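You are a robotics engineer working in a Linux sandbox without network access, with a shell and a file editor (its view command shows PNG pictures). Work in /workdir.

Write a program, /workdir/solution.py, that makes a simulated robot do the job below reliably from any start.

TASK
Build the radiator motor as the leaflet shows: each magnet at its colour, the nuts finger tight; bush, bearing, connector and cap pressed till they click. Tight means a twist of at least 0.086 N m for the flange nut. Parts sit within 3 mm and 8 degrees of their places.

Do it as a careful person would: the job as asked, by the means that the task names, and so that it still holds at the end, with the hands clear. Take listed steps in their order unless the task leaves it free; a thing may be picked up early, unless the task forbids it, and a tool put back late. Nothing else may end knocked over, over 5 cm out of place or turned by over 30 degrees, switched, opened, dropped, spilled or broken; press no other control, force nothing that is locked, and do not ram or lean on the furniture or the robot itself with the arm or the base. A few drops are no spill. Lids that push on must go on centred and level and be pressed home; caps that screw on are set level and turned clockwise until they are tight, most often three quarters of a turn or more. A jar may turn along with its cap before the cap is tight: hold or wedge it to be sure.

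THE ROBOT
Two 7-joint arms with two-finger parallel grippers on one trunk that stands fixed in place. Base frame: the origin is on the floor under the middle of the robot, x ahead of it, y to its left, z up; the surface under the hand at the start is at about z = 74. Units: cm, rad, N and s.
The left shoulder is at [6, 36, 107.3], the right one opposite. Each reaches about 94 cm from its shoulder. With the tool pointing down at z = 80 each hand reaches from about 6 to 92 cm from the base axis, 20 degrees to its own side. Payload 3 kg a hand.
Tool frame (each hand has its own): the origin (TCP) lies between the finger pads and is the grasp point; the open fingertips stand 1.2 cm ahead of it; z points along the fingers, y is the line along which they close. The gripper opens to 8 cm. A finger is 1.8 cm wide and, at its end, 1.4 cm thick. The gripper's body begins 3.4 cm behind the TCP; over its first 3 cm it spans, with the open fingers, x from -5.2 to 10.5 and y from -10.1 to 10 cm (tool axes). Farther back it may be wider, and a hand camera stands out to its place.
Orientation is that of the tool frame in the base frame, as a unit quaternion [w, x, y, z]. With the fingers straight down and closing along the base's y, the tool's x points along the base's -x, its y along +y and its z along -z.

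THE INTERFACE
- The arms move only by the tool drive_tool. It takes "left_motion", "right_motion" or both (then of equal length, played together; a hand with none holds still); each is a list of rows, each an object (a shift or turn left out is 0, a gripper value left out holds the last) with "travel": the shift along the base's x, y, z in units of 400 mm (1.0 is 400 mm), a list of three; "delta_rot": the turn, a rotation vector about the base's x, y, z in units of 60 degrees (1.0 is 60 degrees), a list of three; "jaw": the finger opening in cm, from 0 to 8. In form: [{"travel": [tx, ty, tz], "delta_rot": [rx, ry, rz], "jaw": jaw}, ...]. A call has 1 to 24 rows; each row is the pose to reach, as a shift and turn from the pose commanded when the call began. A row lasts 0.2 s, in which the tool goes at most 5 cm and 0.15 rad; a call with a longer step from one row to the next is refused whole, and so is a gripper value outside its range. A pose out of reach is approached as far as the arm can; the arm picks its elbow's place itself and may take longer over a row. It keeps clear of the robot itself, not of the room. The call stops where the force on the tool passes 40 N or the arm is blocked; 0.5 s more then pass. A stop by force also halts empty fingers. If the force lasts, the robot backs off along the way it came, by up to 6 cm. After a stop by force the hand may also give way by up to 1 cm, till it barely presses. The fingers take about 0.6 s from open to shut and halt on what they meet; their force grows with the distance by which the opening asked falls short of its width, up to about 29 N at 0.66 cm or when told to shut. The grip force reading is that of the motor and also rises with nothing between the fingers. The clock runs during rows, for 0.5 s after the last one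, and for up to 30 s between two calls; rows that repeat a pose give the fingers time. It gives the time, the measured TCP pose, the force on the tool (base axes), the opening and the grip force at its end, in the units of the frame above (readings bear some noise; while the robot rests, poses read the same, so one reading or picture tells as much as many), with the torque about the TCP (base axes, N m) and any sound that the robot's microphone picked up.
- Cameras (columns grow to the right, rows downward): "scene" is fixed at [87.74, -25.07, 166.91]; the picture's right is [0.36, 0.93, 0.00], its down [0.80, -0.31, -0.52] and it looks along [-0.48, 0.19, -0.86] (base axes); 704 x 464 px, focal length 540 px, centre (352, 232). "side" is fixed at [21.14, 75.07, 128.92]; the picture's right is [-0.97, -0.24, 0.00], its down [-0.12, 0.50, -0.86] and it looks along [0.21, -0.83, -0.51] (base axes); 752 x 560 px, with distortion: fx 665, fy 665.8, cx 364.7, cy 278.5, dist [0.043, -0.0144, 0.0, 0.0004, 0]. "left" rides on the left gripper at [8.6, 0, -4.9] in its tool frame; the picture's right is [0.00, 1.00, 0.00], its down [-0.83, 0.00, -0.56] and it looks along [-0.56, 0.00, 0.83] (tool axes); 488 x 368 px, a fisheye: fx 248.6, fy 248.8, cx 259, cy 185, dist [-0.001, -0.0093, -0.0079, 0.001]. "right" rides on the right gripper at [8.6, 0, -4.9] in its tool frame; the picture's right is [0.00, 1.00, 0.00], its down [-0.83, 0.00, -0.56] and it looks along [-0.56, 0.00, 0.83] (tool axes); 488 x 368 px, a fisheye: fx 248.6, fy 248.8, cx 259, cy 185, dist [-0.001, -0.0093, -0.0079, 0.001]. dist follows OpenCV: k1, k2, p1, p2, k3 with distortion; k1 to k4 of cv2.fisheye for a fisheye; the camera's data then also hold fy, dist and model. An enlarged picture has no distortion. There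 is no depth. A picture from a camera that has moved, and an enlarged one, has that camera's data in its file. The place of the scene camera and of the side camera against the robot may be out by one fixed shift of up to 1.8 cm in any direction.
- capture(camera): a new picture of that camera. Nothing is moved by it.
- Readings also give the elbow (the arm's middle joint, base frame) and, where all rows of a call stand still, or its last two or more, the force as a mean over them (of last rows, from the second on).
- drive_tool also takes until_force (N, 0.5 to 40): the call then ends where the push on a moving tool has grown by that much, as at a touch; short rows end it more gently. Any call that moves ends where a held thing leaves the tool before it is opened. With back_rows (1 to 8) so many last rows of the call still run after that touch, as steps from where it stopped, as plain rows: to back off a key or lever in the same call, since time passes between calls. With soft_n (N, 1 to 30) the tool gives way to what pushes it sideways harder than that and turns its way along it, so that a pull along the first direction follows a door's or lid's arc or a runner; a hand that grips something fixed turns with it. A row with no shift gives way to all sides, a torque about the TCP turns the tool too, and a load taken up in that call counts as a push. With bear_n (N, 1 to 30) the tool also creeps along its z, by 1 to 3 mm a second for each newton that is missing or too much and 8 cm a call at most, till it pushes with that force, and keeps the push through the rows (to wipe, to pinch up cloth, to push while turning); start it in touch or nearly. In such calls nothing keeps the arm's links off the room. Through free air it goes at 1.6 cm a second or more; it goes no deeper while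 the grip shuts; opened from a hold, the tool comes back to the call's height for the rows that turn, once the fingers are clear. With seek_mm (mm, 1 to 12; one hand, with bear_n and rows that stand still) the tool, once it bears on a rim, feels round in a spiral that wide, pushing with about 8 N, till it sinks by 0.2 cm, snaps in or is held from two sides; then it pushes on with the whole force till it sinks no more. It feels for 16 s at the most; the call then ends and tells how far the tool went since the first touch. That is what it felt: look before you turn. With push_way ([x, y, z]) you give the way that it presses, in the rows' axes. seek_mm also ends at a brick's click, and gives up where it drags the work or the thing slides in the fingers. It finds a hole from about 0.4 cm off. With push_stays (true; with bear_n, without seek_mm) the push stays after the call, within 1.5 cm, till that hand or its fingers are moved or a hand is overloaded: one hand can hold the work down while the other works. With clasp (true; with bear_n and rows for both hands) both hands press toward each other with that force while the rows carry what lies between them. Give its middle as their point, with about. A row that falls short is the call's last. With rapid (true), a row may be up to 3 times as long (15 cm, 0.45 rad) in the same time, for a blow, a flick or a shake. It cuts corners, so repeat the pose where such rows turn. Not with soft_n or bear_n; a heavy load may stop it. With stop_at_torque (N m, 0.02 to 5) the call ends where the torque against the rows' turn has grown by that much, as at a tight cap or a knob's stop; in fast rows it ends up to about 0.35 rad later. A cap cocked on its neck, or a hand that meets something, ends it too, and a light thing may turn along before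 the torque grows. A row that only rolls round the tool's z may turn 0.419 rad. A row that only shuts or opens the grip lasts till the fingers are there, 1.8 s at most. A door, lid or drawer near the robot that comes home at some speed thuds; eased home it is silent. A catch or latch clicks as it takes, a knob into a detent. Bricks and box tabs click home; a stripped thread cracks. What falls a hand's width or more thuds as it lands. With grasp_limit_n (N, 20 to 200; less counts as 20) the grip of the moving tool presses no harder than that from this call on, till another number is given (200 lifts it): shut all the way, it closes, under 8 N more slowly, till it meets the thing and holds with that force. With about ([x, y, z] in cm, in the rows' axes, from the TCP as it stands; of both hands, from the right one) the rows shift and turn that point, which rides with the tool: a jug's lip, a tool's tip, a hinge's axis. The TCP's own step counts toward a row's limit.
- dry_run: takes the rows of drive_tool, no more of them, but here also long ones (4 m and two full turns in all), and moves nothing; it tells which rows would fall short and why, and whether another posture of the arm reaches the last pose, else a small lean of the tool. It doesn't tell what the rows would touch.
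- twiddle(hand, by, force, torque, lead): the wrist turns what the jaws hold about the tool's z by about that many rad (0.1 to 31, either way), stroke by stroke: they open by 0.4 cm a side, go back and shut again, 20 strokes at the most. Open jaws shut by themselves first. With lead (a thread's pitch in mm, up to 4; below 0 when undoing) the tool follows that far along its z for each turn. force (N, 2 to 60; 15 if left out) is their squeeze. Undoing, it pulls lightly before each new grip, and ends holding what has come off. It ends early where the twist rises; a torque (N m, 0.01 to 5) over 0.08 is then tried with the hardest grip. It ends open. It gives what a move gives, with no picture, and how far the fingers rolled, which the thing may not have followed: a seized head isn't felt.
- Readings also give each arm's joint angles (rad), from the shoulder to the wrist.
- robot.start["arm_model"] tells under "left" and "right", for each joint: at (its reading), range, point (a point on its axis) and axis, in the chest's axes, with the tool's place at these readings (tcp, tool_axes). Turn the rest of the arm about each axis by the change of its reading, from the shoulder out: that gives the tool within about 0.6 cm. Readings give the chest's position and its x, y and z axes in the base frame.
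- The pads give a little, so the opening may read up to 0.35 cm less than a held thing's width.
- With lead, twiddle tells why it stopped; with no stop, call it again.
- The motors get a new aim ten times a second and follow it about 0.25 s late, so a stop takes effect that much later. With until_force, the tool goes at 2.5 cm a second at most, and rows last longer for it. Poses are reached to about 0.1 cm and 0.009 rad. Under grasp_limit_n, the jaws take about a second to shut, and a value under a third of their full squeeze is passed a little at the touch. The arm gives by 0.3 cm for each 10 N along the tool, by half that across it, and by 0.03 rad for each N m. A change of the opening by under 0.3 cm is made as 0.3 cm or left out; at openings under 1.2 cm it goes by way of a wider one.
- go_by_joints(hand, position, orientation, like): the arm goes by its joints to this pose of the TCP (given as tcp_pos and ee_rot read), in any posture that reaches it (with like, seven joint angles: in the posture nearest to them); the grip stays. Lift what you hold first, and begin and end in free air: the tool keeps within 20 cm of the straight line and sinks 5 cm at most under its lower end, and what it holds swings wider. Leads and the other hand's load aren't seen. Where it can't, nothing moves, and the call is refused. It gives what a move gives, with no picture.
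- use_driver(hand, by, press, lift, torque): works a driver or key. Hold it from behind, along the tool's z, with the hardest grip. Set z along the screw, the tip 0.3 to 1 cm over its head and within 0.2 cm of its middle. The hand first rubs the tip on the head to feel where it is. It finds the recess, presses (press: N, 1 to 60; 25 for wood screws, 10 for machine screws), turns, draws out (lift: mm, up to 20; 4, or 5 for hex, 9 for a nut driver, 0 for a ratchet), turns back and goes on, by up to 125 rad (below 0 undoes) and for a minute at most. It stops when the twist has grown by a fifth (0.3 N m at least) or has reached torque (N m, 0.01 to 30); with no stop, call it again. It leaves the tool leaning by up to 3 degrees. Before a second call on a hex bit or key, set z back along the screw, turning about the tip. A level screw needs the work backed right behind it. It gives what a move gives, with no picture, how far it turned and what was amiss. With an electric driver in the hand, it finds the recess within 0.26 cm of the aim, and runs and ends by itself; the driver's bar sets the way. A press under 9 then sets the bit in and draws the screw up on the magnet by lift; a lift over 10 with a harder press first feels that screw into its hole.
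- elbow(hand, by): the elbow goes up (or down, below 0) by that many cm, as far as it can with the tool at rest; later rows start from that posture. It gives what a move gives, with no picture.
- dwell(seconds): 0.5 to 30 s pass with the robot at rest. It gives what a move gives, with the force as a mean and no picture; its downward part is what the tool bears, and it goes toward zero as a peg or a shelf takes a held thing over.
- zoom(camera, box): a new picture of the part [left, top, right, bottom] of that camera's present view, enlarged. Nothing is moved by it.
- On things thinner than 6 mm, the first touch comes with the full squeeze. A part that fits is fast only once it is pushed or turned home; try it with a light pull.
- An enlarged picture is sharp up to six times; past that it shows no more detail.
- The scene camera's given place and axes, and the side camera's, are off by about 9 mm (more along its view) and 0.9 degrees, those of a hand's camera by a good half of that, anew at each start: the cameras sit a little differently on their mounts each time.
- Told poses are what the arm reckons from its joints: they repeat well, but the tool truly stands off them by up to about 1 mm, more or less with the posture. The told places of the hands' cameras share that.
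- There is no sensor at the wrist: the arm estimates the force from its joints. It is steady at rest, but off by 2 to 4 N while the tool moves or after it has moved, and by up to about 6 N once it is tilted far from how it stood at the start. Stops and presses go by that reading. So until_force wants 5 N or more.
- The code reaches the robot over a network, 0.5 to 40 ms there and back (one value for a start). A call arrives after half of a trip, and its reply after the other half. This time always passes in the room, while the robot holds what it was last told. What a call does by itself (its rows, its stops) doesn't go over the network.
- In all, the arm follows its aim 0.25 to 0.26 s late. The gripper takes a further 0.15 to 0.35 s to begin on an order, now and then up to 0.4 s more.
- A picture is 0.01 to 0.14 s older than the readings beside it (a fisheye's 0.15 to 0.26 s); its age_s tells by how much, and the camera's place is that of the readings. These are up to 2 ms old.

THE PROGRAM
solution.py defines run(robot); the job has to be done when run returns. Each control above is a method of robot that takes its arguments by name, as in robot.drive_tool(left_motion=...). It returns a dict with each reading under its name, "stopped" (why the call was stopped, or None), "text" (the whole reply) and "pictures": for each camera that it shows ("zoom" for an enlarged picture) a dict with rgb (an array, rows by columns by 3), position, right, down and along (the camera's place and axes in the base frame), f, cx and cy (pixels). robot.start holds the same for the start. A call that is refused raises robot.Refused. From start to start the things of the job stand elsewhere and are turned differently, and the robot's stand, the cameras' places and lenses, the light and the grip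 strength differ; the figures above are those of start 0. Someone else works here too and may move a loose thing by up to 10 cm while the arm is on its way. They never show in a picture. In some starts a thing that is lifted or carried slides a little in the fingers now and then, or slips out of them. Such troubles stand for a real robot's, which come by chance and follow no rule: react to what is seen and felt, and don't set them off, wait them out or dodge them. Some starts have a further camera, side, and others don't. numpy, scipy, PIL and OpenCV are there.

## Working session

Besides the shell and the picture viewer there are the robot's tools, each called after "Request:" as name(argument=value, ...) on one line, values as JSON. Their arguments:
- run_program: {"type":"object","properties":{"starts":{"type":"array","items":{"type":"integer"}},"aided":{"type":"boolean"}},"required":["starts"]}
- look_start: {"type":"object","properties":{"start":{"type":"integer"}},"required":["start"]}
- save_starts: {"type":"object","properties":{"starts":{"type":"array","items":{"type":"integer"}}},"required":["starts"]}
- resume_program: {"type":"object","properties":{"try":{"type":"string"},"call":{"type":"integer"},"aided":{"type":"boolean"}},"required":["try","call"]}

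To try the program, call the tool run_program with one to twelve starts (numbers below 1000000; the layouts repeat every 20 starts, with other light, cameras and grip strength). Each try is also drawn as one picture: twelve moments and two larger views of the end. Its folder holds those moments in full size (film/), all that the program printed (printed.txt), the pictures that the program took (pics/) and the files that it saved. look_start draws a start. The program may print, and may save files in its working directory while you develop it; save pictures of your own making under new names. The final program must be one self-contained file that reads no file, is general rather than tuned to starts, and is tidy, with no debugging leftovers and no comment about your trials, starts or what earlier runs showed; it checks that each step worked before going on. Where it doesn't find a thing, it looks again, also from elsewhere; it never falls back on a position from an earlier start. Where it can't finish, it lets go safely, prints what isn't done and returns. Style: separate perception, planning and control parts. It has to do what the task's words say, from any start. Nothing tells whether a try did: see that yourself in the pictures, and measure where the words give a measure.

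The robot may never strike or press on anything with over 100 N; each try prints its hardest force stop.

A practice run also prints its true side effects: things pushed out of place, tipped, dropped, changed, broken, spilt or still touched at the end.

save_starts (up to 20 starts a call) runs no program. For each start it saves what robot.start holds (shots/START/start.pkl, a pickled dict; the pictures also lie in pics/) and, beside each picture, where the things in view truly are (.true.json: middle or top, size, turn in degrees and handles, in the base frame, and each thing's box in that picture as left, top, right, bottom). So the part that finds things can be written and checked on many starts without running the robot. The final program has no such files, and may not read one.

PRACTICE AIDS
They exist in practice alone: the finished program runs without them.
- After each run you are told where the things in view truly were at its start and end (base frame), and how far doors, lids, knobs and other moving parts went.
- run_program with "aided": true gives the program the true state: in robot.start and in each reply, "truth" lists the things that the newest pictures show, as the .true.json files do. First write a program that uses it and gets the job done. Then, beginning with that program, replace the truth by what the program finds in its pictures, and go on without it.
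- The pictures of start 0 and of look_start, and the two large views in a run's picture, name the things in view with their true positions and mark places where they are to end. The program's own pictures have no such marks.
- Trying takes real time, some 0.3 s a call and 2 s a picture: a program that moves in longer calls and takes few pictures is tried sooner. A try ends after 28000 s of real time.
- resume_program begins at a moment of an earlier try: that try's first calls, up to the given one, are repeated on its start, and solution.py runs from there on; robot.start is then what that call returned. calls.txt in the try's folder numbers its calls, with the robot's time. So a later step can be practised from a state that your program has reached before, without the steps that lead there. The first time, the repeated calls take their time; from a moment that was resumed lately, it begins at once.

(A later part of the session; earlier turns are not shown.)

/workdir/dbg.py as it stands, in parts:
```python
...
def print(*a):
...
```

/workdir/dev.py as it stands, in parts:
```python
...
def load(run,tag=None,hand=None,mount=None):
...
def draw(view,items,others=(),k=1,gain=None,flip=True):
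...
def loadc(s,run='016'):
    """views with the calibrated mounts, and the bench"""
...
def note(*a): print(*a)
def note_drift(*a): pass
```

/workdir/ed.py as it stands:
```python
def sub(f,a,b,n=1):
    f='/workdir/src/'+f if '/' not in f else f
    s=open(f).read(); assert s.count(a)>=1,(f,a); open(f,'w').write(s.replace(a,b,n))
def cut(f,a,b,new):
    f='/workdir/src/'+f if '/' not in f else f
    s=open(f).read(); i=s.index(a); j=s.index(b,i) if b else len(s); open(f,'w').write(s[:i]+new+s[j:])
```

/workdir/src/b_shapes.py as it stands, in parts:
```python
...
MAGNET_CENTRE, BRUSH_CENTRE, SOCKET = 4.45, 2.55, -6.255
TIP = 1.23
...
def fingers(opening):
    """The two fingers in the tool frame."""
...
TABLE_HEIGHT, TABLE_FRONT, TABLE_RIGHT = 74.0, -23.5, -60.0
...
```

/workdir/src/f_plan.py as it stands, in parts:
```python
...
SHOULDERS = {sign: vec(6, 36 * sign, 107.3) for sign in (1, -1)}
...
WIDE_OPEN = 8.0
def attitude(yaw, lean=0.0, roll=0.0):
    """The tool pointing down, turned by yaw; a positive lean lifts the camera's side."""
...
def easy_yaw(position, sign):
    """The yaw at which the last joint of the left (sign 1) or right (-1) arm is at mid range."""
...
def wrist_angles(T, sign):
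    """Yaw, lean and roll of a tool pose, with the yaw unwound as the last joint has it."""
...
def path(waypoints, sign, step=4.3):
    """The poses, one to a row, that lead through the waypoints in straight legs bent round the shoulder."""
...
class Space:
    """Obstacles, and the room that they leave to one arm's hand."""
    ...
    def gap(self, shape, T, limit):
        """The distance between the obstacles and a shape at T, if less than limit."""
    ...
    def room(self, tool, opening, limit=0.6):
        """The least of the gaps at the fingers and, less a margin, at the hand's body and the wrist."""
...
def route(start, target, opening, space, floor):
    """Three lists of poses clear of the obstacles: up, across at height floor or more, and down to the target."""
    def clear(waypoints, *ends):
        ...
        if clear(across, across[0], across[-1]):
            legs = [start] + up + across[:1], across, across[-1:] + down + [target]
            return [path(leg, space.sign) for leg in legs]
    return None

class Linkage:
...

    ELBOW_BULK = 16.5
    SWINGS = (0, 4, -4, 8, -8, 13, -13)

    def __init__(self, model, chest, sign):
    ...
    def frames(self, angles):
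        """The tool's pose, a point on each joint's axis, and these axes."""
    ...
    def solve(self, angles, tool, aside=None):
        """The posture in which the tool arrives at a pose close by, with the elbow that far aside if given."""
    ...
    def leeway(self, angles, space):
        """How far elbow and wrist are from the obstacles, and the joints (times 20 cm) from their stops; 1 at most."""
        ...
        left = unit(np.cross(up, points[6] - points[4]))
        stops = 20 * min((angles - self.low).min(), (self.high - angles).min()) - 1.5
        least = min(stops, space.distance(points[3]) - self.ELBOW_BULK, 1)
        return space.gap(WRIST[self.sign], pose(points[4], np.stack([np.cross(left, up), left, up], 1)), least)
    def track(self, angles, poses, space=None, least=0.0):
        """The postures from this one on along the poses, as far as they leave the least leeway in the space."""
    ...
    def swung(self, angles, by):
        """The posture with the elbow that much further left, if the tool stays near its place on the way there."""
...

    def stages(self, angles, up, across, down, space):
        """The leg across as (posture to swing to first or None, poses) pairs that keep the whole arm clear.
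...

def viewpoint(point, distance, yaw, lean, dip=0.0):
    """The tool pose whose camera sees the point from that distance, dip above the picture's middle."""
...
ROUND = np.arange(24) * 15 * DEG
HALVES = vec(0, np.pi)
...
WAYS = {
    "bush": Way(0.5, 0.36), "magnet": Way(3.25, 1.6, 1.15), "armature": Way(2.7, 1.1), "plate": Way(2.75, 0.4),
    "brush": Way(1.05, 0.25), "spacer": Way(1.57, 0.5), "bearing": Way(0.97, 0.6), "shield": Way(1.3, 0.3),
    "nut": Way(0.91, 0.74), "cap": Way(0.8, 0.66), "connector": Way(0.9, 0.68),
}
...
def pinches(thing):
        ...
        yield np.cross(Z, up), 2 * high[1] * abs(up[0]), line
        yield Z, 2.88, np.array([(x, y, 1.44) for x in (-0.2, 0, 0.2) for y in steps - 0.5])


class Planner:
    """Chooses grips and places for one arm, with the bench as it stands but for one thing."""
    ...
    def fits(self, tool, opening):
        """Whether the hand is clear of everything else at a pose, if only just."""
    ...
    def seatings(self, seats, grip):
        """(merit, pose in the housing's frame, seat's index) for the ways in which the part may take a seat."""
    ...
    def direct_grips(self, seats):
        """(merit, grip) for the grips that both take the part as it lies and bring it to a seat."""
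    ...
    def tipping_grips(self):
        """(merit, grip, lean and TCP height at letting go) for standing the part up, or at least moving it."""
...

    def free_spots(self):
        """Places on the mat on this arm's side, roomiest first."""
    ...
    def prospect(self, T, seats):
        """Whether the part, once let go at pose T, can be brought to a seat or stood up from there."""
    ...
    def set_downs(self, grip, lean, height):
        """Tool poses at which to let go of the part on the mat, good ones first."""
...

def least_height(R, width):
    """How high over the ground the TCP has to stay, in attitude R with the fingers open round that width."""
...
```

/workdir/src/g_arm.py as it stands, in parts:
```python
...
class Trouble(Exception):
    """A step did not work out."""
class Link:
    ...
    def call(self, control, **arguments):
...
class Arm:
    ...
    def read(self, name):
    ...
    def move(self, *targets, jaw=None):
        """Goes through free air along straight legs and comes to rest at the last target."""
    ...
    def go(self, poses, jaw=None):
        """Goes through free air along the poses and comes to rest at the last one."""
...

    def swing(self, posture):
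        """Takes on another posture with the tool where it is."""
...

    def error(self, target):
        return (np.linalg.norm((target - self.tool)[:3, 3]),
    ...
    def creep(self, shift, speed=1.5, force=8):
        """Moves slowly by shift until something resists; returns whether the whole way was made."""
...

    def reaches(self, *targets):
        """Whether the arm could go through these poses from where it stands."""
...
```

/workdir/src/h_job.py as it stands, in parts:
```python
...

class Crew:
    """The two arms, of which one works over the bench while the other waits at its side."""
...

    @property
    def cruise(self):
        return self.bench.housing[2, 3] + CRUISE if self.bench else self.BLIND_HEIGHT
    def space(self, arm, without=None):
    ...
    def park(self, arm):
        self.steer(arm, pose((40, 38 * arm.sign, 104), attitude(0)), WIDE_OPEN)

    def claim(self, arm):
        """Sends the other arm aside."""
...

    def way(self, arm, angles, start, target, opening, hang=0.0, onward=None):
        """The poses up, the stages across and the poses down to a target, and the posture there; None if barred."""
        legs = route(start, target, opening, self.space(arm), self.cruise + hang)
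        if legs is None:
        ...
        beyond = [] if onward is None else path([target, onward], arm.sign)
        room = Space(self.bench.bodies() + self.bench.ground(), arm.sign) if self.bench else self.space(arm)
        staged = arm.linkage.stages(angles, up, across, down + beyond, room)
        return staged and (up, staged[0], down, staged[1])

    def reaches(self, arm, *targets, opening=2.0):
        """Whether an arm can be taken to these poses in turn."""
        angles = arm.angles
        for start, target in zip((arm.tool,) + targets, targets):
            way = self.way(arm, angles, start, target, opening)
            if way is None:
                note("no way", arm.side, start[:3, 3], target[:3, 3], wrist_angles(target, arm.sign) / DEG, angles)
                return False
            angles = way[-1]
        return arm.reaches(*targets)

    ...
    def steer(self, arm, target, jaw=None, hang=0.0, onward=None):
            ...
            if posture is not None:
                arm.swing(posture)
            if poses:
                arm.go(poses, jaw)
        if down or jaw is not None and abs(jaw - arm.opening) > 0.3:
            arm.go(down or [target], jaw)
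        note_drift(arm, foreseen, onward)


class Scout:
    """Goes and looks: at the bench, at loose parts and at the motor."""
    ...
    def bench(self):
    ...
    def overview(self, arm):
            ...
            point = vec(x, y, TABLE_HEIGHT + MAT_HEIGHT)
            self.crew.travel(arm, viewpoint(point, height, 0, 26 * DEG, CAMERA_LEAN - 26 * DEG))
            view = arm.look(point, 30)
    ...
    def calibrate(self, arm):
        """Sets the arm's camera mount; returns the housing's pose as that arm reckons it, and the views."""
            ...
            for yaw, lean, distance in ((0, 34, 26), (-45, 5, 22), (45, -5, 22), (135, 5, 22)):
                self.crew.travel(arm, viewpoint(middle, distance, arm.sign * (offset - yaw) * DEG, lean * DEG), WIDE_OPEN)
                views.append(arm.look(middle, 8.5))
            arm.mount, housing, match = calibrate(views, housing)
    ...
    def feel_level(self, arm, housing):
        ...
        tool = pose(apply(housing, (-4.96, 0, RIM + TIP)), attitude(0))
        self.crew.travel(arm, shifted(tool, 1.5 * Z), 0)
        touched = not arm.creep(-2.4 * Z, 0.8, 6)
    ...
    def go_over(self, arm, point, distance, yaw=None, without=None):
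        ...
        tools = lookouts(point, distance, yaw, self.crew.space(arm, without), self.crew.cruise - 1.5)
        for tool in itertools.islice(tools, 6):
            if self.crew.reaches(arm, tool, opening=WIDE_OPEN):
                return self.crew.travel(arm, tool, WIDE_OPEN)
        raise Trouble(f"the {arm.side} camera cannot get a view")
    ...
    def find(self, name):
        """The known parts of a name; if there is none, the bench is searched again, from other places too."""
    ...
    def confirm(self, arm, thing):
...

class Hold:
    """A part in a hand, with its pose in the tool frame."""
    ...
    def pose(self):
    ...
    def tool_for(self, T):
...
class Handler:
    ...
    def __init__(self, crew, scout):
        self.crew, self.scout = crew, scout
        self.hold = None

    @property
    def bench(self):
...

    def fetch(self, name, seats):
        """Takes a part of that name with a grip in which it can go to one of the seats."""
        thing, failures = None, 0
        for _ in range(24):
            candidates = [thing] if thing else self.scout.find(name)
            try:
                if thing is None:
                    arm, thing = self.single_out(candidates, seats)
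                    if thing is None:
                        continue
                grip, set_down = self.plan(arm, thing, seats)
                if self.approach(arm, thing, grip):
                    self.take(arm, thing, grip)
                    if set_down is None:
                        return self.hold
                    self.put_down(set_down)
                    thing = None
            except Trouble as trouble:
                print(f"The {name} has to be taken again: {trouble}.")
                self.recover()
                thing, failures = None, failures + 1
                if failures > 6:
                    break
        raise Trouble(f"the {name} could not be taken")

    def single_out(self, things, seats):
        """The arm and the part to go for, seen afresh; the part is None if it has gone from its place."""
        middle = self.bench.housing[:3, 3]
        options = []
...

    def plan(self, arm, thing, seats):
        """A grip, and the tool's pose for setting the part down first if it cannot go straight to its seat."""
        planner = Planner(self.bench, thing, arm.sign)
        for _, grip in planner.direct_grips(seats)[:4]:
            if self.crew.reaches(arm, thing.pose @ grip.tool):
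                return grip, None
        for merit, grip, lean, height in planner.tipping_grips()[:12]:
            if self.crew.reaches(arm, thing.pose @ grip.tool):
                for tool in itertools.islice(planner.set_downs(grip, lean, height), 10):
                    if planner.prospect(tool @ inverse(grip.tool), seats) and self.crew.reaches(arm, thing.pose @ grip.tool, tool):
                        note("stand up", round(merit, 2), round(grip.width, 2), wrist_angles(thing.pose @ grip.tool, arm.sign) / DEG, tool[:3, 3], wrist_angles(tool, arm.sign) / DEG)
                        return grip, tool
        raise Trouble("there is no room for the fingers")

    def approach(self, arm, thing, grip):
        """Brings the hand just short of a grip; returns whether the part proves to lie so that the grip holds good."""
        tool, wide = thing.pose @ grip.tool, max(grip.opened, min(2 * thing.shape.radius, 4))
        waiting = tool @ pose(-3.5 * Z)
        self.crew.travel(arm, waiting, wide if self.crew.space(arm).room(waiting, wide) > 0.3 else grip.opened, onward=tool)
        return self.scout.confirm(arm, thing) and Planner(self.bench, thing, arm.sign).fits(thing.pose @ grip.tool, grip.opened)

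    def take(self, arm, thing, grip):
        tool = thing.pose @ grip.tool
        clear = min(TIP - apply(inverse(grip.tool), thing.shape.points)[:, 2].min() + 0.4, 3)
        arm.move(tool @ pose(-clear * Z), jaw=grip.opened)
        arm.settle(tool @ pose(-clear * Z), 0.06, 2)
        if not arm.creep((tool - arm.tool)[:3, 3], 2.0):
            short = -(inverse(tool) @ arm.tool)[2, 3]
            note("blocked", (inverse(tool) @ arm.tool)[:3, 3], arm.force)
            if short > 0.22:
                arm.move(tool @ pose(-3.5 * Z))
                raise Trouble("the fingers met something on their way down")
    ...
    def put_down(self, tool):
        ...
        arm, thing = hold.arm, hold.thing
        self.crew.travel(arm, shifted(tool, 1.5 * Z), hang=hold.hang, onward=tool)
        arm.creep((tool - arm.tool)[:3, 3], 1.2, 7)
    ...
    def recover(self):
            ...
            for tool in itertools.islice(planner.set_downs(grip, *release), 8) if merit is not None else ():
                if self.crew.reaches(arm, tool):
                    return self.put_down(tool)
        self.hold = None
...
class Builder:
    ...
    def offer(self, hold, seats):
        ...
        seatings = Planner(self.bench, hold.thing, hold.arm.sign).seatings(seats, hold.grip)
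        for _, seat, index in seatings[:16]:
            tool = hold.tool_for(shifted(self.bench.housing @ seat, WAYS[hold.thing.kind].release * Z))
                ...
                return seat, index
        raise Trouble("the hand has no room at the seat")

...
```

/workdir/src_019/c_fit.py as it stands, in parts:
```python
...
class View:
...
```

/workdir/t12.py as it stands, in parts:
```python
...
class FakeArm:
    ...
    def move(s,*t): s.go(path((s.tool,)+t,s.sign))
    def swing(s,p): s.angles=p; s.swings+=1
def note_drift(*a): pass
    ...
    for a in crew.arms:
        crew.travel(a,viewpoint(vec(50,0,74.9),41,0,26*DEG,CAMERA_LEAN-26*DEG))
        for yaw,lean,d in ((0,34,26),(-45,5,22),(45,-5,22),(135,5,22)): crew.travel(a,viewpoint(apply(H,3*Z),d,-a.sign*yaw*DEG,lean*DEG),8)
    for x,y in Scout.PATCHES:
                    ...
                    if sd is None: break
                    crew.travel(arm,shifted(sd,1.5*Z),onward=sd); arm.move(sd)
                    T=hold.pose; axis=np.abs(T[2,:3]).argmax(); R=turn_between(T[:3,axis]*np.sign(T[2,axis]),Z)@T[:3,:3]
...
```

```bash
cd /workdir && python3 - <<'E'
from t9 import *
s=pickle.load(open(f'shots/10/start.pkl','rb'))
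for k in ('at','axis','point','tcp','tool_axes'): print(k,np.array(s['arm_model']['left'][k]).round(2).tolist())
last=None
for n,sd,T,e,q,st,h in reads('019_start59'):
    if sd=='left' and n<330:
        a=wrist_angles(T,1)
        if abs(a[1])<0.1 and (last is None or abs(a[0]-last)>0.5): print(n,T[:3,3].round(),(a/DEG).round(),round((a[0]-easy_yaw(T[:3,3],1))/DEG),q); last=a[0]
E
```

```text
at [0.39, -0.15, 0.08, 2.23, 0.02, 1.07, 0.47]
axis [[0.0, 0.0, -1.0], [0.38, 0.92, 0.0], [0.14, -0.06, -0.99], [0.46, 0.89, 0.01], [-0.78, 0.4, 0.48], [0.45, 0.89, -0.0], [0.0, -0.0, 1.0]]
point [[6.0, 36.0, 0.0], [6.0, 36.0, 0.0], [1.51, 37.87, 31.22], [8.74, 34.1, 32.49], [42.19, 16.91, 21.16], [42.19, 16.91, 21.16], [50.03, 12.92, 10.45]]
tcp [50.02, 12.92, 0.45]
tool_axes [[-1.0, 0.0, 0.0], [0.0, 1.0, 0.0], [-0.0, 0.0, -1.0]]
2 [ 40.  38. 104.] [ 0. -0.  0.] 42 [ 0.253 -0.654 -0.305  2.744 -0.213  1.038  0.119]
7 [50. -9. 92.] [45.  5. -0.] 136 [ 0.92   0.442 -0.15   1.883  0.206  0.831  1.429]
9 [48. -4. 91.] [-45.  -5.   0.] 43 [ 0.7    0.293  0.056  2.161 -0.033  0.599 -0.007]
11 [54. -6. 91.] [-135.    5.   -0.] -49 [ 0.527  0.452  0.223  1.878 -0.25   0.836 -1.459]
13 [47. -7. 87.] [ 0. -0. -0.] 92 [ 0.92   0.426 -0.112  2.053  0.073  0.663  0.766]
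166 [40. -1. 87.] [-68.   0.   0.] 25 [ 0.841  0.215 -0.012  2.384 -0.009  0.545 -0.347]
173 [52. -3. 89.] [ 0.  0. -0.] 85 [ 0.918  0.405 -0.225  2.021  0.138  0.728  0.609]
198 [56. -7. 89.] [-90.   0.  -0.] -4 [ 0.714  0.557 -0.009  1.752  0.003  0.836 -0.864]
214 [41. 17. 87.] [ 0. -0. -0.] 74 [ 0.764 -0.033 -0.267  2.745 -0.019  0.426  0.518]
225 [48. -7. 89.] [-90.   0.   0.] 1 [ 0.859  0.391 -0.058  2.033  0.028  0.721 -0.785]
236 [ 40.  38. 104.] [0. 0. 0.] 42 [ 0.319 -0.661 -0.361  2.738 -0.253  1.047  0.161]
```

```bash
cd /workdir && python3 - <<'E'
from ed import *
sub('f_plan.py','''            legs = [start] + up + across[:1], across, across[-1:] + down + [target]
            return [path(leg, space.sign) for leg in legs]
''','''            return (path([start] + up + across[:1], space.sign), across[:1] + path(across, space.sign),
                    path(across[-1:] + down + [target], space.sign))
''')
sub('f_plan.py','''        stops = 20 * min((angles - self.low).min(), (self.high - angles).min()) - 1.5
''','''        stops = 20 * (np.minimum(angles - self.low, self.high - angles) - self.RESERVE).min()
''')
sub('f_plan.py','''    ELBOW_BULK = 16.5
''','''    ELBOW_BULK = 16.5
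    RESERVE = vec(0.07, 0.07, 0.07, -0.01, 0.07, 0.03, 0.07)  # kept from the joints' stops
''')
cut('f_plan.py','    def stages(self','def viewpoint','''    def stages(self, angles, across, down, space):
        """The leg across as (posture to take first or None, poses) pairs that keep the whole arm clear.

        Returned with the posture at the end of the leg down, or None if swings of the elbow are not enough.
        """
        stages, least = [], min(self.leeway(angles, space) - 0.05, 0.2)
        for _ in range(5):
            options = []
            for by in self.SWINGS:
                postures = self.track(self.swung(angles, by), across[1:] + down, space, least)
                if postures:
                    complete, drift = len(postures) == len(across + down), max(abs(self.aside(postures[-1])) - 5, 0)
                    merit = 50 * complete + 2 * len(postures) - 0.6 * drift - abs(by) ** 0.4
                    options.append((merit, by, complete, postures))
                    if complete and drift < 3:
                        break
            _, by, complete, postures = ranked(options)[0]
            last = len(across) - 1 if complete else min(len(postures) - 4, len(across) - 1)
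            stages.append((postures[0] if by else None, across[:last + 1]))
            if complete:
                return stages, postures[-1]
            if last < 1:
                break
            angles, across = postures[last], across[last:]
        return None

    def leap(self, angles, across, down, space):
        """Like stages, but in one move of the joints, on which the wrist may flip."""
        start, tool = across[0], across[-1]
        swivel = -self.sign * heading(tool[:3, 3] - SHOULDERS[self.sign])
        twist = self.sign * (wrist_angles(tool, self.sign)[0] - easy_yaw(tool[:3, 3], self.sign)) - 45 * DEG
        least = min(self.leeway(angles, space) - 0.05, 0.2)
        for aside, (roll, bend) in itertools.product((0, 6, -6), ((0, 0.8), (0, -0.4), (1.3, 0.6), (-1.3, 0.6))):
            posture = self.solve(vec(swivel, 0.3, 0, 2.3, roll, bend, twist - roll), tool, aside)
            postures = self.track(posture, down, space, 0.2)
            if len(postures) > len(down):
                for share in np.linspace(0.05, 0.95, 13):
                    between = angles + share * (posture - angles)
                    T = self.frames(between)[0]
                    stray = (T - start - share * (tool - start))[:3, 3]
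                    if (stray[2] < -2 or np.linalg.norm(stray) > 16 or self.leeway(between, space) < least
                            or space.room(T, WIDE_OPEN, 3) < 3):
                        break
                else:
                    return [(posture, [tool])], postures[-1]
        return None


''')
cut('g_arm.py','    def swing(self','    def error(self','''    def swing(self, tool, posture):
        """Goes by the joints to a tool pose, in the posture nearest to the given one."""
        x, y, z, w = Rotation.from_matrix(tool[:3, :3]).as_quat().tolist()
        self.link.call("go_by_joints", hand=self.side, position=(tool[:3, 3] - self.offset - self.bias).tolist(),
                       orientation=[w, x, y, z], like=posture.tolist())
        note("swung", self.side, self.read("elbow"), self.angles, self.angles - posture, np.round(self.error(tool), 2))

''')
cut('h_job.py','''        legs = route(start, target, opening, self.space(arm), self.cruise + hang)''','    def reaches(self','''        room = Space(self.bench.bodies() + self.bench.ground(), arm.sign) if self.bench else self.space(arm)
        beyond = [] if onward is None else path([target, onward], arm.sign)
        for lift, means in ((0, arm.linkage.stages), (5, arm.linkage.leap), (12, arm.linkage.leap)):
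            legs = route(start, target, opening, self.space(arm), self.cruise + hang + lift)
            if legs:
                up, across, down = legs
                postures = arm.linkage.track(angles, up, room, min(arm.linkage.leeway(angles, room), 0) - 1)
                staged = len(postures) > len(up) and means(postures[-1], across, down + beyond, room)
                if staged:
                    note_leap(lift, arm, target)
                    return up, staged[0], down, staged[1]
        return None

''')
sub('h_job.py','''                arm.swing(posture)
            if poses:
''','''                arm.swing(poses[0], posture)
            if len(poses) > 1 or jaw is not None and abs(jaw - arm.opening) > 0.3:
''')
sub('h_job.py','''        if down or jaw is not None and abs(jaw - arm.opening) > 0.3:
            arm.go(down or [target], jaw)
''','''        if down:
            arm.go(down, jaw)
''')
sub('/workdir/t12.py','def swing(s,p)','def swing(s,t,p)')
E
for f in dev.py dbg.py; do cat >> $f <<'E'
def note_leap(lift, arm, target):
    if lift: note('leap', lift, arm.side, target[:3,3].round(), (wrist_angles(target, arm.sign) / DEG).round())
E
done; sh t12.sh
```

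```text
== 20 [51.98 -2.  ]
no way left [42.588 10.905 87.054] [39.219 14.057 76.443] [ -0.006 -28.      0.   ] [ 0.006  0.349  0.645  2.218 -0.333  1.161  0.012]
no way left [42.588 10.905 87.054] [39.559 14.057 76.443] [ -0.006 -28.      0.   ] [ 0.006  0.349  0.645  2.218 -0.333  1.161  0.012]
  ...8
swings [5, 3] 31
== 21 [47.1  -2.04]
swings [1, 3] 21
== 22 [52.17 -1.94]
no way left [42.6    8.766 87.248] [39.45  12.054 76.593] [  0.011 -24.      0.   ] [ 0.342  0.323  0.345  2.178 -0.23   1.155 -0.071]
no way left [42.6    8.766 87.248] [39.704 12.054 76.612] [  0.011 -28.      0.   ] [ 0.342  0.323  0.345  2.178 -0.23   1.155 -0.071]
  ...5
  TROUBLE blue magnet [40.1 12.1 75.6] there is no free way for the left hand
swings [1, 3] 26
== 23 [47.22  2.98]
swings [4, 4] 31
== 24 [47.    3.12]
  TROUBLE blue magnet [28.5 25.5 75.2] there is no room for the fingers
swings [2, 2] 11
== 25 [52.14 -1.95]
swings [6, 2] 28
== 26 [ 52.04 -11.99]
swings [2, 1] 19
== 27 [47.1   8.01]
no way left [30.401 46.092 77.338] [34.58  13.31  77.948] [ 30. -20.   0.] [-0.914  0.198  0.348  2.859  0.921  0.554 -2.826]
no way left [33.083 13.652 81.234] [33.001 10.44  87.994] [-120.008   28.       0.   ] [ 0.985  0.27   0.118  2.817  1.271 -0.356 -0.184]
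leap 5 left [36. 14. 89.] [-180.    4.    0.]
leap 5 left [36. 14. 89.] [-180.    4.    0.]
swings [3, 3] 10
== 28 [47.06  3.11]
swings [1, 5] 21
== 29 [52.14 -2.07]
swings [0, 1] 22
```

```bash
cd /workdir && python3 - <<'E'
from ed import *
cut('h_job.py','    def way(self','class Scout','''    def way(self, arm, angles, start, trip):
        """The poses up, the stages across and the poses down for a trip, and the posture at its end; None if barred."""
        room = Space(self.bench.bodies() + self.bench.ground(), arm.sign) if self.bench else self.space(arm)
        beyond = [] if trip.onward is None else path([trip.target, trip.onward], arm.sign)
        opening = max(arm.opening, trip.jaw or 0)
        for lift, means in ((0, arm.linkage.stages), (5, arm.linkage.leap), (12, arm.linkage.leap)):
            legs = route(start, trip.target, opening, self.space(arm), self.cruise + trip.hang + lift)
            if legs:
                up, across, down = legs
                postures = arm.linkage.track(angles, up, room, min(arm.linkage.leeway(angles, room), 0) - 1)
                staged = len(postures) > len(up) and means(postures[-1], across, down + beyond, room)
                if staged:
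                    note_leap(lift, arm, trip.target)
                    return up, staged[0], down, staged[1]
        note("no way", arm.side, start[:3, 3], trip.target[:3, 3], wrist_angles(trip.target, arm.sign) / DEG, angles)
        return None

    def reaches(self, arm, *trips):
        """Whether an arm can make these trips in turn."""
        angles, ends = arm.angles, [trip.target if trip.onward is None else trip.onward for trip in trips]
        for start, trip in zip([arm.tool] + ends, trips):
            way = self.way(arm, angles, start, trip)
            if way is None:
                return False
            angles = way[-1]
        return arm.reaches(*ends)

    def travel(self, arm, trip):
        self.claim(arm)
        self.steer(arm, trip)

    def steer(self, arm, trip):
        way = self.way(arm, arm.angles, arm.tool, trip)
        if way is None:
            raise Trouble(f"there is no free way for the {arm.side} hand")
        up, stages, down, foreseen = way
        if up and arm.error(up[-1])[0] > 1:
            arm.go(up)
        for posture, poses in stages:
            if posture is not None:
                arm.swing(poses[0], posture)
            if len(poses) > 1 or trip.jaw is not None and abs(trip.jaw - arm.opening) > 0.3:
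                arm.go(poses, trip.jaw)
        if down:
            arm.go(down)
        note_drift(arm, foreseen, trip.onward)


''')
sub('h_job.py','class Crew:','''# Where a hand is to go, its opening there, how far a held part hangs below it, and the pose it will go on to.
Trip = collections.namedtuple("Trip", "target jaw hang onward", defaults=[None, 0.0, None])


class Crew:''')
sub('h_job.py','self.steer(arm, pose((40, 38 * arm.sign, 104), attitude(0)), WIDE_OPEN)','self.steer(arm, Trip(pose((40, 38 * arm.sign, 104), attitude(0)), WIDE_OPEN))')
sub('h_job.py','self.crew.travel(arm, viewpoint(point, height, 0, 26 * DEG, CAMERA_LEAN - 26 * DEG))','self.crew.travel(arm, Trip(viewpoint(point, height, 0, 26 * DEG, CAMERA_LEAN - 26 * DEG)))')
sub('h_job.py','''                self.crew.travel(arm, viewpoint(middle, distance, arm.sign * (offset - yaw) * DEG, lean * DEG), WIDE_OPEN)
''','''                tool = viewpoint(middle, distance, arm.sign * (offset - yaw) * DEG, lean * DEG)
                self.crew.travel(arm, Trip(tool, WIDE_OPEN))
''')
sub('h_job.py','self.crew.travel(arm, shifted(tool, 1.5 * Z), 0)','self.crew.travel(arm, Trip(shifted(tool, 1.5 * Z), 0))')
sub('h_job.py','''        for tool in itertools.islice(tools, 6):
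            if self.crew.reaches(arm, tool, opening=WIDE_OPEN):
                return self.crew.travel(arm, tool, WIDE_OPEN)''','''        for tool in itertools.islice(tools, 12):
            if self.crew.reaches(arm, Trip(tool, WIDE_OPEN)):
                return self.crew.travel(arm, Trip(tool, WIDE_OPEN))''')
cut('h_job.py','    def fetch(self','    def single_out','''    def fetch(self, name, seats):
        """Takes a part of that name with a grip in which it can go to one of the seats."""
        thing, failures, self.tried = None, 0, []
        for _ in range(30):
            candidates, tool = [thing] if thing else self.scout.find(name), None
            try:
                if thing is None:
                    arm, thing = self.single_out(candidates, seats)
                    if thing is None:
                        continue
                grip, set_down = self.plan(arm, thing, seats)
                tool = thing.pose @ grip.tool
                if self.approach(arm, thing, grip):
                    self.take(arm, thing, grip)
                    if set_down is None:
                        return self.hold
                    self.put_down(set_down)
                    thing = None
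            except Trouble as trouble:
                print(f"The {name} has to be taken again: {trouble}.")
                self.recover()
                thing, failures = None, failures + 1
                self.tried += [] if tool is None else [tool]
                if failures > 8:
                    break
        raise Trouble(f"the {name} could not be taken")

''')
sub('h_job.py','''        self.crew, self.scout = crew, scout
        self.hold = None
''','''        self.crew, self.scout = crew, scout
        self.hold = None
        self.tried = []  # tool poses at which taking the part in hand has failed
''')
cut('h_job.py','    def plan(self, arm','    def take(self','''    def plan(self, arm, thing, seats):
        """A grip, and the tool's pose for setting the part down first if it cannot go straight to its seat."""
        planner = Planner(self.bench, thing, arm.sign)
        for shunned in (self.tried, []):
            for _, grip in unlike(planner.direct_grips(seats), thing, shunned)[:4]:
                if self.crew.reaches(arm, self.trip_to_grip(arm, thing, grip)):
                    return grip, None
            for merit, grip, lean, height in unlike(planner.tipping_grips(), thing, shunned)[:12]:
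                there = self.trip_to_grip(arm, thing, grip)
                if not self.crew.reaches(arm, there):
                    continue
                for tool in itertools.islice(planner.set_downs(grip, lean, height), 16):
                    back = trip_down(tool, 1.5, thing, inverse(grip.tool))
                    if planner.prospect(tool @ inverse(grip.tool), seats) and self.crew.reaches(arm, there, back):
                        note("stand up", round(merit, 2), round(grip.width, 2), wrist_angles(thing.pose @ grip.tool, arm.sign) / DEG, tool[:3, 3], wrist_angles(tool, arm.sign) / DEG)
                        return grip, tool
        raise Trouble("there is no room for the fingers")

    def trip_to_grip(self, arm, thing, grip):
        """The trip that ends just short of a grip, with the fingers wide enough apart to let the part be seen."""
        tool, wide = thing.pose @ grip.tool, max(grip.opened, min(2 * thing.shape.radius, 4))
        waiting = tool @ pose(-3.5 * Z)
        return Trip(waiting, wide if self.crew.space(arm).room(waiting, wide) > 0.3 else grip.opened, onward=tool)

    def approach(self, arm, thing, grip):
        """Brings the hand just short of a grip; returns whether the part proves to lie so that the grip holds good."""
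        self.crew.travel(arm, self.trip_to_grip(arm, thing, grip))
        planner = Planner(self.bench, thing, arm.sign)
        return self.scout.confirm(arm, thing) and planner.fits(thing.pose @ grip.tool, grip.opened)

''')
sub('h_job.py','self.crew.travel(arm, shifted(tool, 1.5 * Z), hang=hold.hang, onward=tool)','self.crew.travel(arm, trip_down(tool, 1.5, thing, hold.inside))')
sub('h_job.py','''                if self.crew.reaches(arm, tool):
                    return self.put_down(tool)''','''                if self.crew.reaches(arm, trip_down(tool, 1.5, thing, hold.inside)):
                    return self.put_down(tool)''')
cut('h_job.py','''        for _, seat, index in seatings[:16]:''','''        raise Trouble("the hand has no room at the seat")''','''        way = WAYS[hold.thing.kind]
        for _, seat, index in seatings[:16]:
            tool = hold.tool_for(shifted(self.bench.housing @ seat, way.release * Z))
            trip = trip_down(tool, way.entry + 1.2 - way.release, hold.thing, hold.inside)
            if self.crew.reaches(hold.arm, trip):
                self.crew.travel(hold.arm, trip)
                return seat, index
''')
cut('h_job.py','''    @property
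    def hang(self):''','''    @property
    def intact''','')
sub('h_job.py','class Hold:','''def trip_down(tool, height, thing, inside):
    """The trip that brings a held thing to that height over the tool pose at which it is to be let go."""
    hang = max(apply(inside, thing.shape.points)[:, 2].max() - TIP, 0)
    return Trip(shifted(tool, height * Z), None, hang, tool)


class Hold:''')
sub('f_plan.py','def least_height(','''def unlike(options, thing, tools):
    """The options (merit, grip, ...) whose grips come near none of these tool poses."""
    def near(offset):
        return np.linalg.norm(offset[:3, 3]) < 1 and np.linalg.norm(turn_of(offset[:3, :3])) < 14 * DEG

    return [option for option in options if not any(near(inverse(tool) @ thing.pose @ option[1].tool) for tool in tools)]


def least_height(''')
sub('/workdir/t12.py','crew.travel(a,viewpoint(vec(50,0,74.9),41,0,26*DEG,CAMERA_LEAN-26*DEG))','crew.travel(a,Trip(viewpoint(vec(50,0,74.9),41,0,26*DEG,CAMERA_LEAN-26*DEG)))')
sub('/workdir/t12.py','crew.travel(a,viewpoint(apply(H,3*Z),d,-a.sign*yaw*DEG,lean*DEG),8)','crew.travel(a,Trip(viewpoint(apply(H,3*Z),d,-a.sign*yaw*DEG,lean*DEG),8))')
sub('/workdir/t12.py','crew.travel(arm,shifted(sd,1.5*Z),onward=sd)','crew.travel(arm,trip_down(sd,1.5,t,hold.inside))')
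E
cat > t10.py <<'E'
from dev import *
import json
s=24
V,H=loadc(s); b=Bench(H,find_leaflet([V[0],V[5]],H).pose); f=f'cache/loose{s}.pkl'
b.loose=[Thing(*a) for a in pickle.load(open(f,'rb'))]
t=[t for t in b.loose if t.name=='blue magnet' and t.tilt>1][0]
print(t.pose.round(2),[(o.name,o.middle.round(1)) for o in b.loose if flat_distance(o.middle,t.middle)<13])
for x in json.load(open('shots/4/pics/000_side.true.json')):
    if 'magnet' in x['name']: print(x)
ims=[]
for i,v in enumerate(V):
    p=v.project(t.middle[None])[0]
    if 20<p[0]<v.size[0]-20 and 20<p[1]<v.size[1]-20 and v.scale(t.middle)>12:
        print(i,v.tag,v.scale(t.middle)); ims.append(draw(v,[(t.shape,t.pose)]))
cv2.imwrite('pics/v.png',np.hstack([cv2.resize(i,(488,488)) for i in ims[-2:]]))
for sign in (1,):
    P=Planner(b,t,sign); print(len(P.tipping_grips())); P.space=Space([],sign); print(len(P.tipping_grips())); P.ground=Space([],sign); tg=P.tipping_grips(); print(len(tg))
    for m,g,*r in tg[::8]: print(round(m,1),g.width,wrist_angles(t.pose@g.tool,sign)/DEG)
E
python3 t10.py
```

```text
[[ 0.28 -0.79  0.54 27.83]
 [ 0.08  0.58  0.81 24.4 ]
 [-0.96 -0.18  0.23 74.53]
 [ 0.    0.    0.    1.  ]] [('blue magnet', array([35.5, 27.7, 76.4])), ('red magnet', array([30.5, 36.2, 76.4])), ('blue magnet', array([28.5, 25.5, 75.2]))]Traceback (most recent call last):
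  File "/workdir/t10.py", line 9, in <module>
    if 'magnet' in x['name']: print(x)
                   ~^^^^^^^^
TypeError: string indices must be integers, not 'str'
```

View /workdir/pics/v.png

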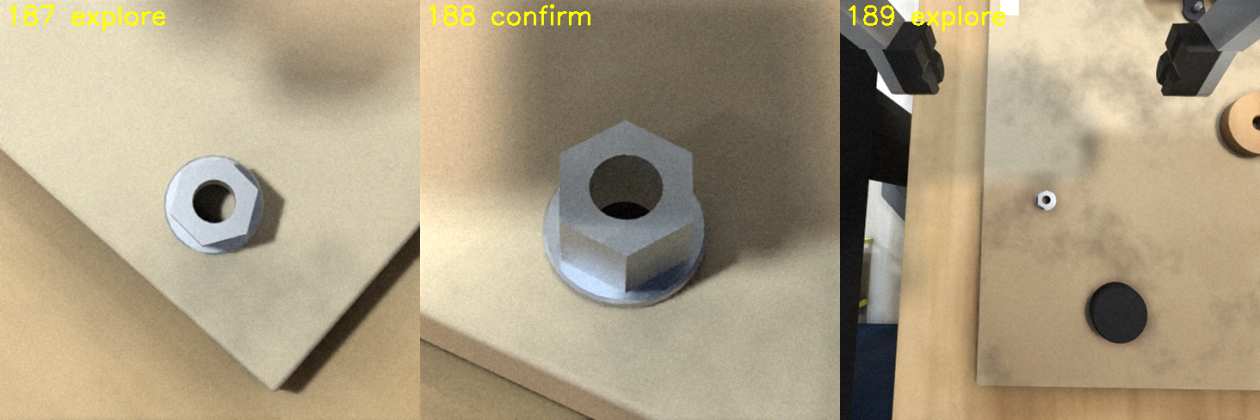

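```bash
cd /workdir && sed -i "s/^for x in json.load(open('shots\/4\/pics\/000_side.true.json')):/for x in json.load(open('shots\/4\/pics\/000_scene.true.json'))['things']:/" t10.py && python3 t10.py
```

```text
[[ 0.28 -0.79  0.54 27.83]
 [ 0.08  0.58  0.81 24.4 ]
 [-0.96 -0.18  0.23 74.53]
 [ 0.    0.    0.    1.  ]] [('blue magnet', array([35.5, 27.7, 76.4])), ('red magnet', array([30.5, 36.2, 76.4])), ('blue magnet', array([28.5, 25.5, 75.2]))]
{'name': 'red field magnet', 'centre': [30.6, 36.1, 76.3], 'size': [1.3, 5.5, 2.9], 'yaw': -70.0, 'tilt': 0, 'foot_top_z': [74.9, 77.8], 'box': [423, 98, 445, 115]}
{'name': 'blue field magnet', 'centre': [35.6, 27.5, 76.3], 'size': [1.3, 5.5, 2.9], 'yaw': -90.0, 'tilt': 0, 'foot_top_z': [74.9, 77.8], 'box': [416, 124, 435, 145]}
{'name': 'red field magnet', 'centre': [31.0, 6.5, 76.3], 'size': [1.3, 5.5, 2.9], 'yaw': -30.0, 'tilt': 0, 'foot_top_z': [74.9, 77.8], 'box': [333, 164, 357, 179]}
{'name': 'blue field magnet', 'centre': [28.5, 25.3, 75.0], 'size': [1.3, 5.5, 2.9], 'yaw': 20.0, 'tilt': 77, 'foot_top_z': [73.6, 76.3], 'box': [388, 119, 403, 136]}
10 tile 12.831992590299278
22 run 32.26830774690992
23 run 53.08123677334472
0
0
40
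1.6 5.374875047210249 [56.225 48.    -0.   ]
1.1 5.374875047210249 [-123.775  -32.      -0.   ]
0.9 5.374875047210249 [-123.775  -32.      -0.   ]
0.6 5.374875047210249 [-123.775  -32.      -0.   ]
0.3 5.374875047210249 [56.225 32.    -0.   ]
```

View /workdir/pics/v.png

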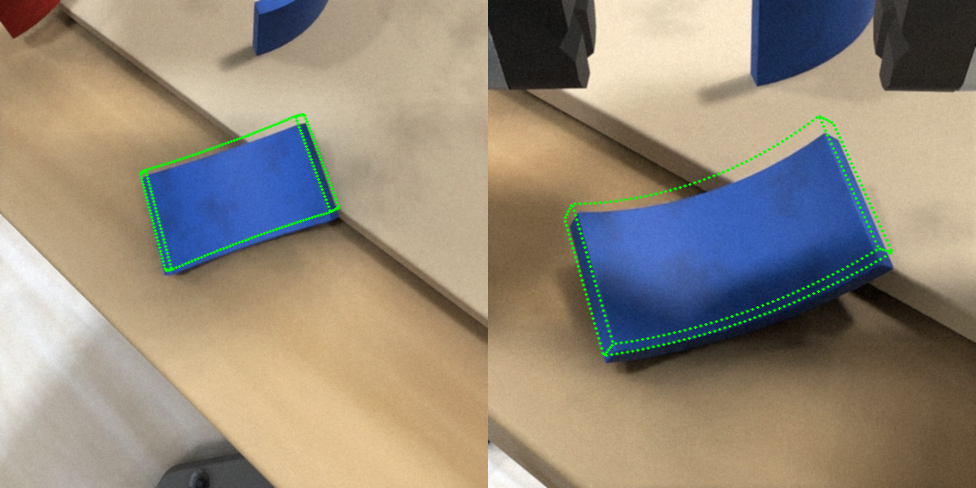

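```bash
cd /workdir && python3 - <<'E'
from ed import *
sub('f_plan.py','''        yield Z, 2.88, np.array([(x, y, 1.44) for x in (-0.2, 0, 0.2) for y in steps - 0.5])
''','''        for a in (0, 0.2, -0.2, 0.4, -0.4):
            patch = [r * bearing(a + d) for r in (4.25, 4.45, 4.65) for d in 0.22 * (steps - 0.5)]
            yield Z, 2.88, patch + vec(-MAGNET_CENTRE, 0, 1.44)
''')
sub('f_plan.py','''    def free_spots(self):''','''    def shoves(self):
        """(merit, first and last tool pose) for pushing the part to where it lies more freely."""
        thing, bench, options = self.thing, self.bench, []
        points, itself = apply(thing.pose, thing.shape.points), Space([(thing.shape, thing.pose)], self.sign)
        depth = bench.mat_depth(points)
        for way in map(bearing, ROUND):
            moved = points + 3 * way
            into_edge = points[:, 2].min() < bench.housing[2, 3] - 0.2 and bench.mat_depth(moved).max() > depth.max()
            if into_edge or bench.local(moved)[:, 0].min() < TABLE_FRONT + 1.5:
                continue
            gaps = [self.space.gap(thing.shape, shifted(thing.pose, far * way), 3) for far in (0, 1, 3)]
            gain = gaps[2] + min(np.abs(bench.mat_depth(moved)).min(), 2)
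            contact = thing.middle + ((points - thing.middle) @ way).min() * way
            for lean, yaw in itertools.product(vec(0, 20, -20, 40) * DEG, heading(way) + HALVES):
                R = attitude(yaw, lean)
                level = bench.level(contact - way * vec(0, 1, 2.5)[:, None]).max()
                tips = vec(*(contact - 1.5 * way)[:2], level + depth_below(R, fingers(0).points - TIP * Z) + 0.2)
                first = pose(tips - TIP * R[:, 2], R)
                last = shifted(first, 3.6 * way)
                merits = self.merit(first, 0), self.merit(last, 0)
                if None not in merits and min(gaps[1:]) > gaps[0] - 0.1 and itself.room(first, 0) > 0.1:
                    options.append((gain + min(merits) - lean ** 2, first, last))
        return ranked(options)

    def free_spots(self):''')
sub('h_job.py','''                grip, set_down = self.plan(arm, thing, seats)
''','''                grip, set_down = self.plan(arm, thing, seats)
                if grip is None:
                    self.shove(arm, thing)
                    thing = None
                    continue
''')
sub('h_job.py','''                        return grip, tool
        raise Trouble("there is no room for the fingers")
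''','''                        return grip, tool
        return None, None

    def shove(self, arm, thing):
        """Pushes a part aside with the shut fingers."""
        for _, first, last in [] if self.bench.on_motor(thing) else Planner(self.bench, thing, arm.sign).shoves()[:12]:
            trip = Trip(first @ pose(-3.5 * Z), 0, onward=first)
            if self.crew.reaches(arm, trip):
                self.crew.travel(arm, trip)
                if arm.creep((first - arm.tool)[:3, 3], 2.0):
                    arm.creep((last - first)[:3, 3], 2.0)
                    thing.pose = shifted(thing.pose, 0.8 * (arm.tool - first)[:3, 3])
                    arm.move(shifted(arm.tool, 0.1 * (first - last)[:3, 3]))
                note("shoved", thing.name, first[:3, 3], arm.tool[:3, 3], arm.force)
                return arm.move(arm.tool @ pose(-3.5 * Z))
        raise Trouble("there is no room for the fingers")
''')
sub('h_job.py','"""A grip, and the tool\'s pose for setting the part down first if it cannot go straight to its seat."""','"""A grip if there is one, and the tool\'s pose for setting the part down if it cannot go straight to its seat."""')
E
cat >> t10.py <<'E'
P=Planner(b,t,1); t0=time.time(); sh=P.shoves(); print(len(sh),time.time()-t0)
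for m,a,c in sh[:5]: print(round(m,2),a[:3,3],c[:3,3],wrist_angles(a,1)/DEG)
for m,g,*r in P.tipping_grips()[:6]: print(round(m,1),g.width,wrist_angles(t.pose@g.tool,sign)/DEG,(t.pose@g.tool)[:3,3],r)
E
python3 t10.py | tail -20; /usr/bin/time -v python3 - <<'E' 2>&1 | grep -i "maximum res\|^rss"
from dev import *
import resource
def rss(t): print('rss',t,resource.getrusage(resource.RUSAGE_SELF).ru_maxrss//1024)
rss('import')
V=[]
with open('runs/019_start59/views.pks','rb') as f:
    for k in range(14):
        p=pickle.load(f); p['rgb']=cv2.imdecode(p['rgb'],1); v=View(p,p['mount'],p['opening'],p['bias']); v.point=p['point']; V.append(v)
rss('views'); H=find_housing(V[0],74.9); rss('housing'); L=find_leaflet([V[0]],H).pose; rss('leaflet'); m,H,_=calibrate(V[6:10],H); rss('cal')
b=Bench(H,L); sc=Scan(V[10],b); rss('scan'); th=sc.recognise(sc.zone(V[10].point,22),LOOKS[:2]); rss('rec')
sc=Scan(V[11],b); th=sc.recognise(sc.zone(V[11].point,8)); rss('rec2')
E
```

```text
{'name': 'red field magnet', 'centre': [31.0, 6.5, 76.3], 'size': [1.3, 5.5, 2.9], 'yaw': -30.0, 'tilt': 0, 'foot_top_z': [74.9, 77.8], 'box': [333, 164, 357, 179]}
{'name': 'blue field magnet', 'centre': [28.5, 25.3, 75.0], 'size': [1.3, 5.5, 2.9], 'yaw': 20.0, 'tilt': 77, 'foot_top_z': [73.6, 76.3], 'box': [388, 119, 403, 136]}
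10 tile 12.831992590299278
22 run 32.26830774690992
23 run 53.08123677334472
40
40
40
1.6 5.374875047210249 [56.225 48.    -0.   ]
1.1 5.374875047210249 [-123.775  -32.      -0.   ]
0.9 5.374875047210249 [-123.775  -32.      -0.   ]
0.6 5.374875047210249 [-123.775  -32.      -0.   ]
0.3 5.374875047210249 [56.225 32.    -0.   ]
0 0.010311603546142578
-7.8 2.88 [-30.045  15.57   13.653] [29.966 24.248 76.297] [np.float64(0.0), np.float64(2.7262599171313973)]
-7.8 2.88 [-27.994  23.334  14.338] [30.086 24.152 76.355] [np.float64(0.0), np.float64(3.3350743474099036)]
-7.9 2.88 [-30.045  15.57   13.653] [29.706 24.422 76.297] [np.float64(0.0), np.float64(2.6402363014036005)]
-7.9 2.88 [-30.045  15.57   13.653] [29.447 24.595 76.297] [np.float64(0.0), np.float64(2.554212685675804)]
-7.9 2.88 [-27.994  23.334  14.338] [29.813 24.334 76.355] [np.float64(0.0), np.float64(3.20150574181709)]
-7.9 2.88 [-27.994  23.334  14.338] [29.54  24.517 76.355] [np.float64(0.0), np.float64(3.0679371362242764)]
```

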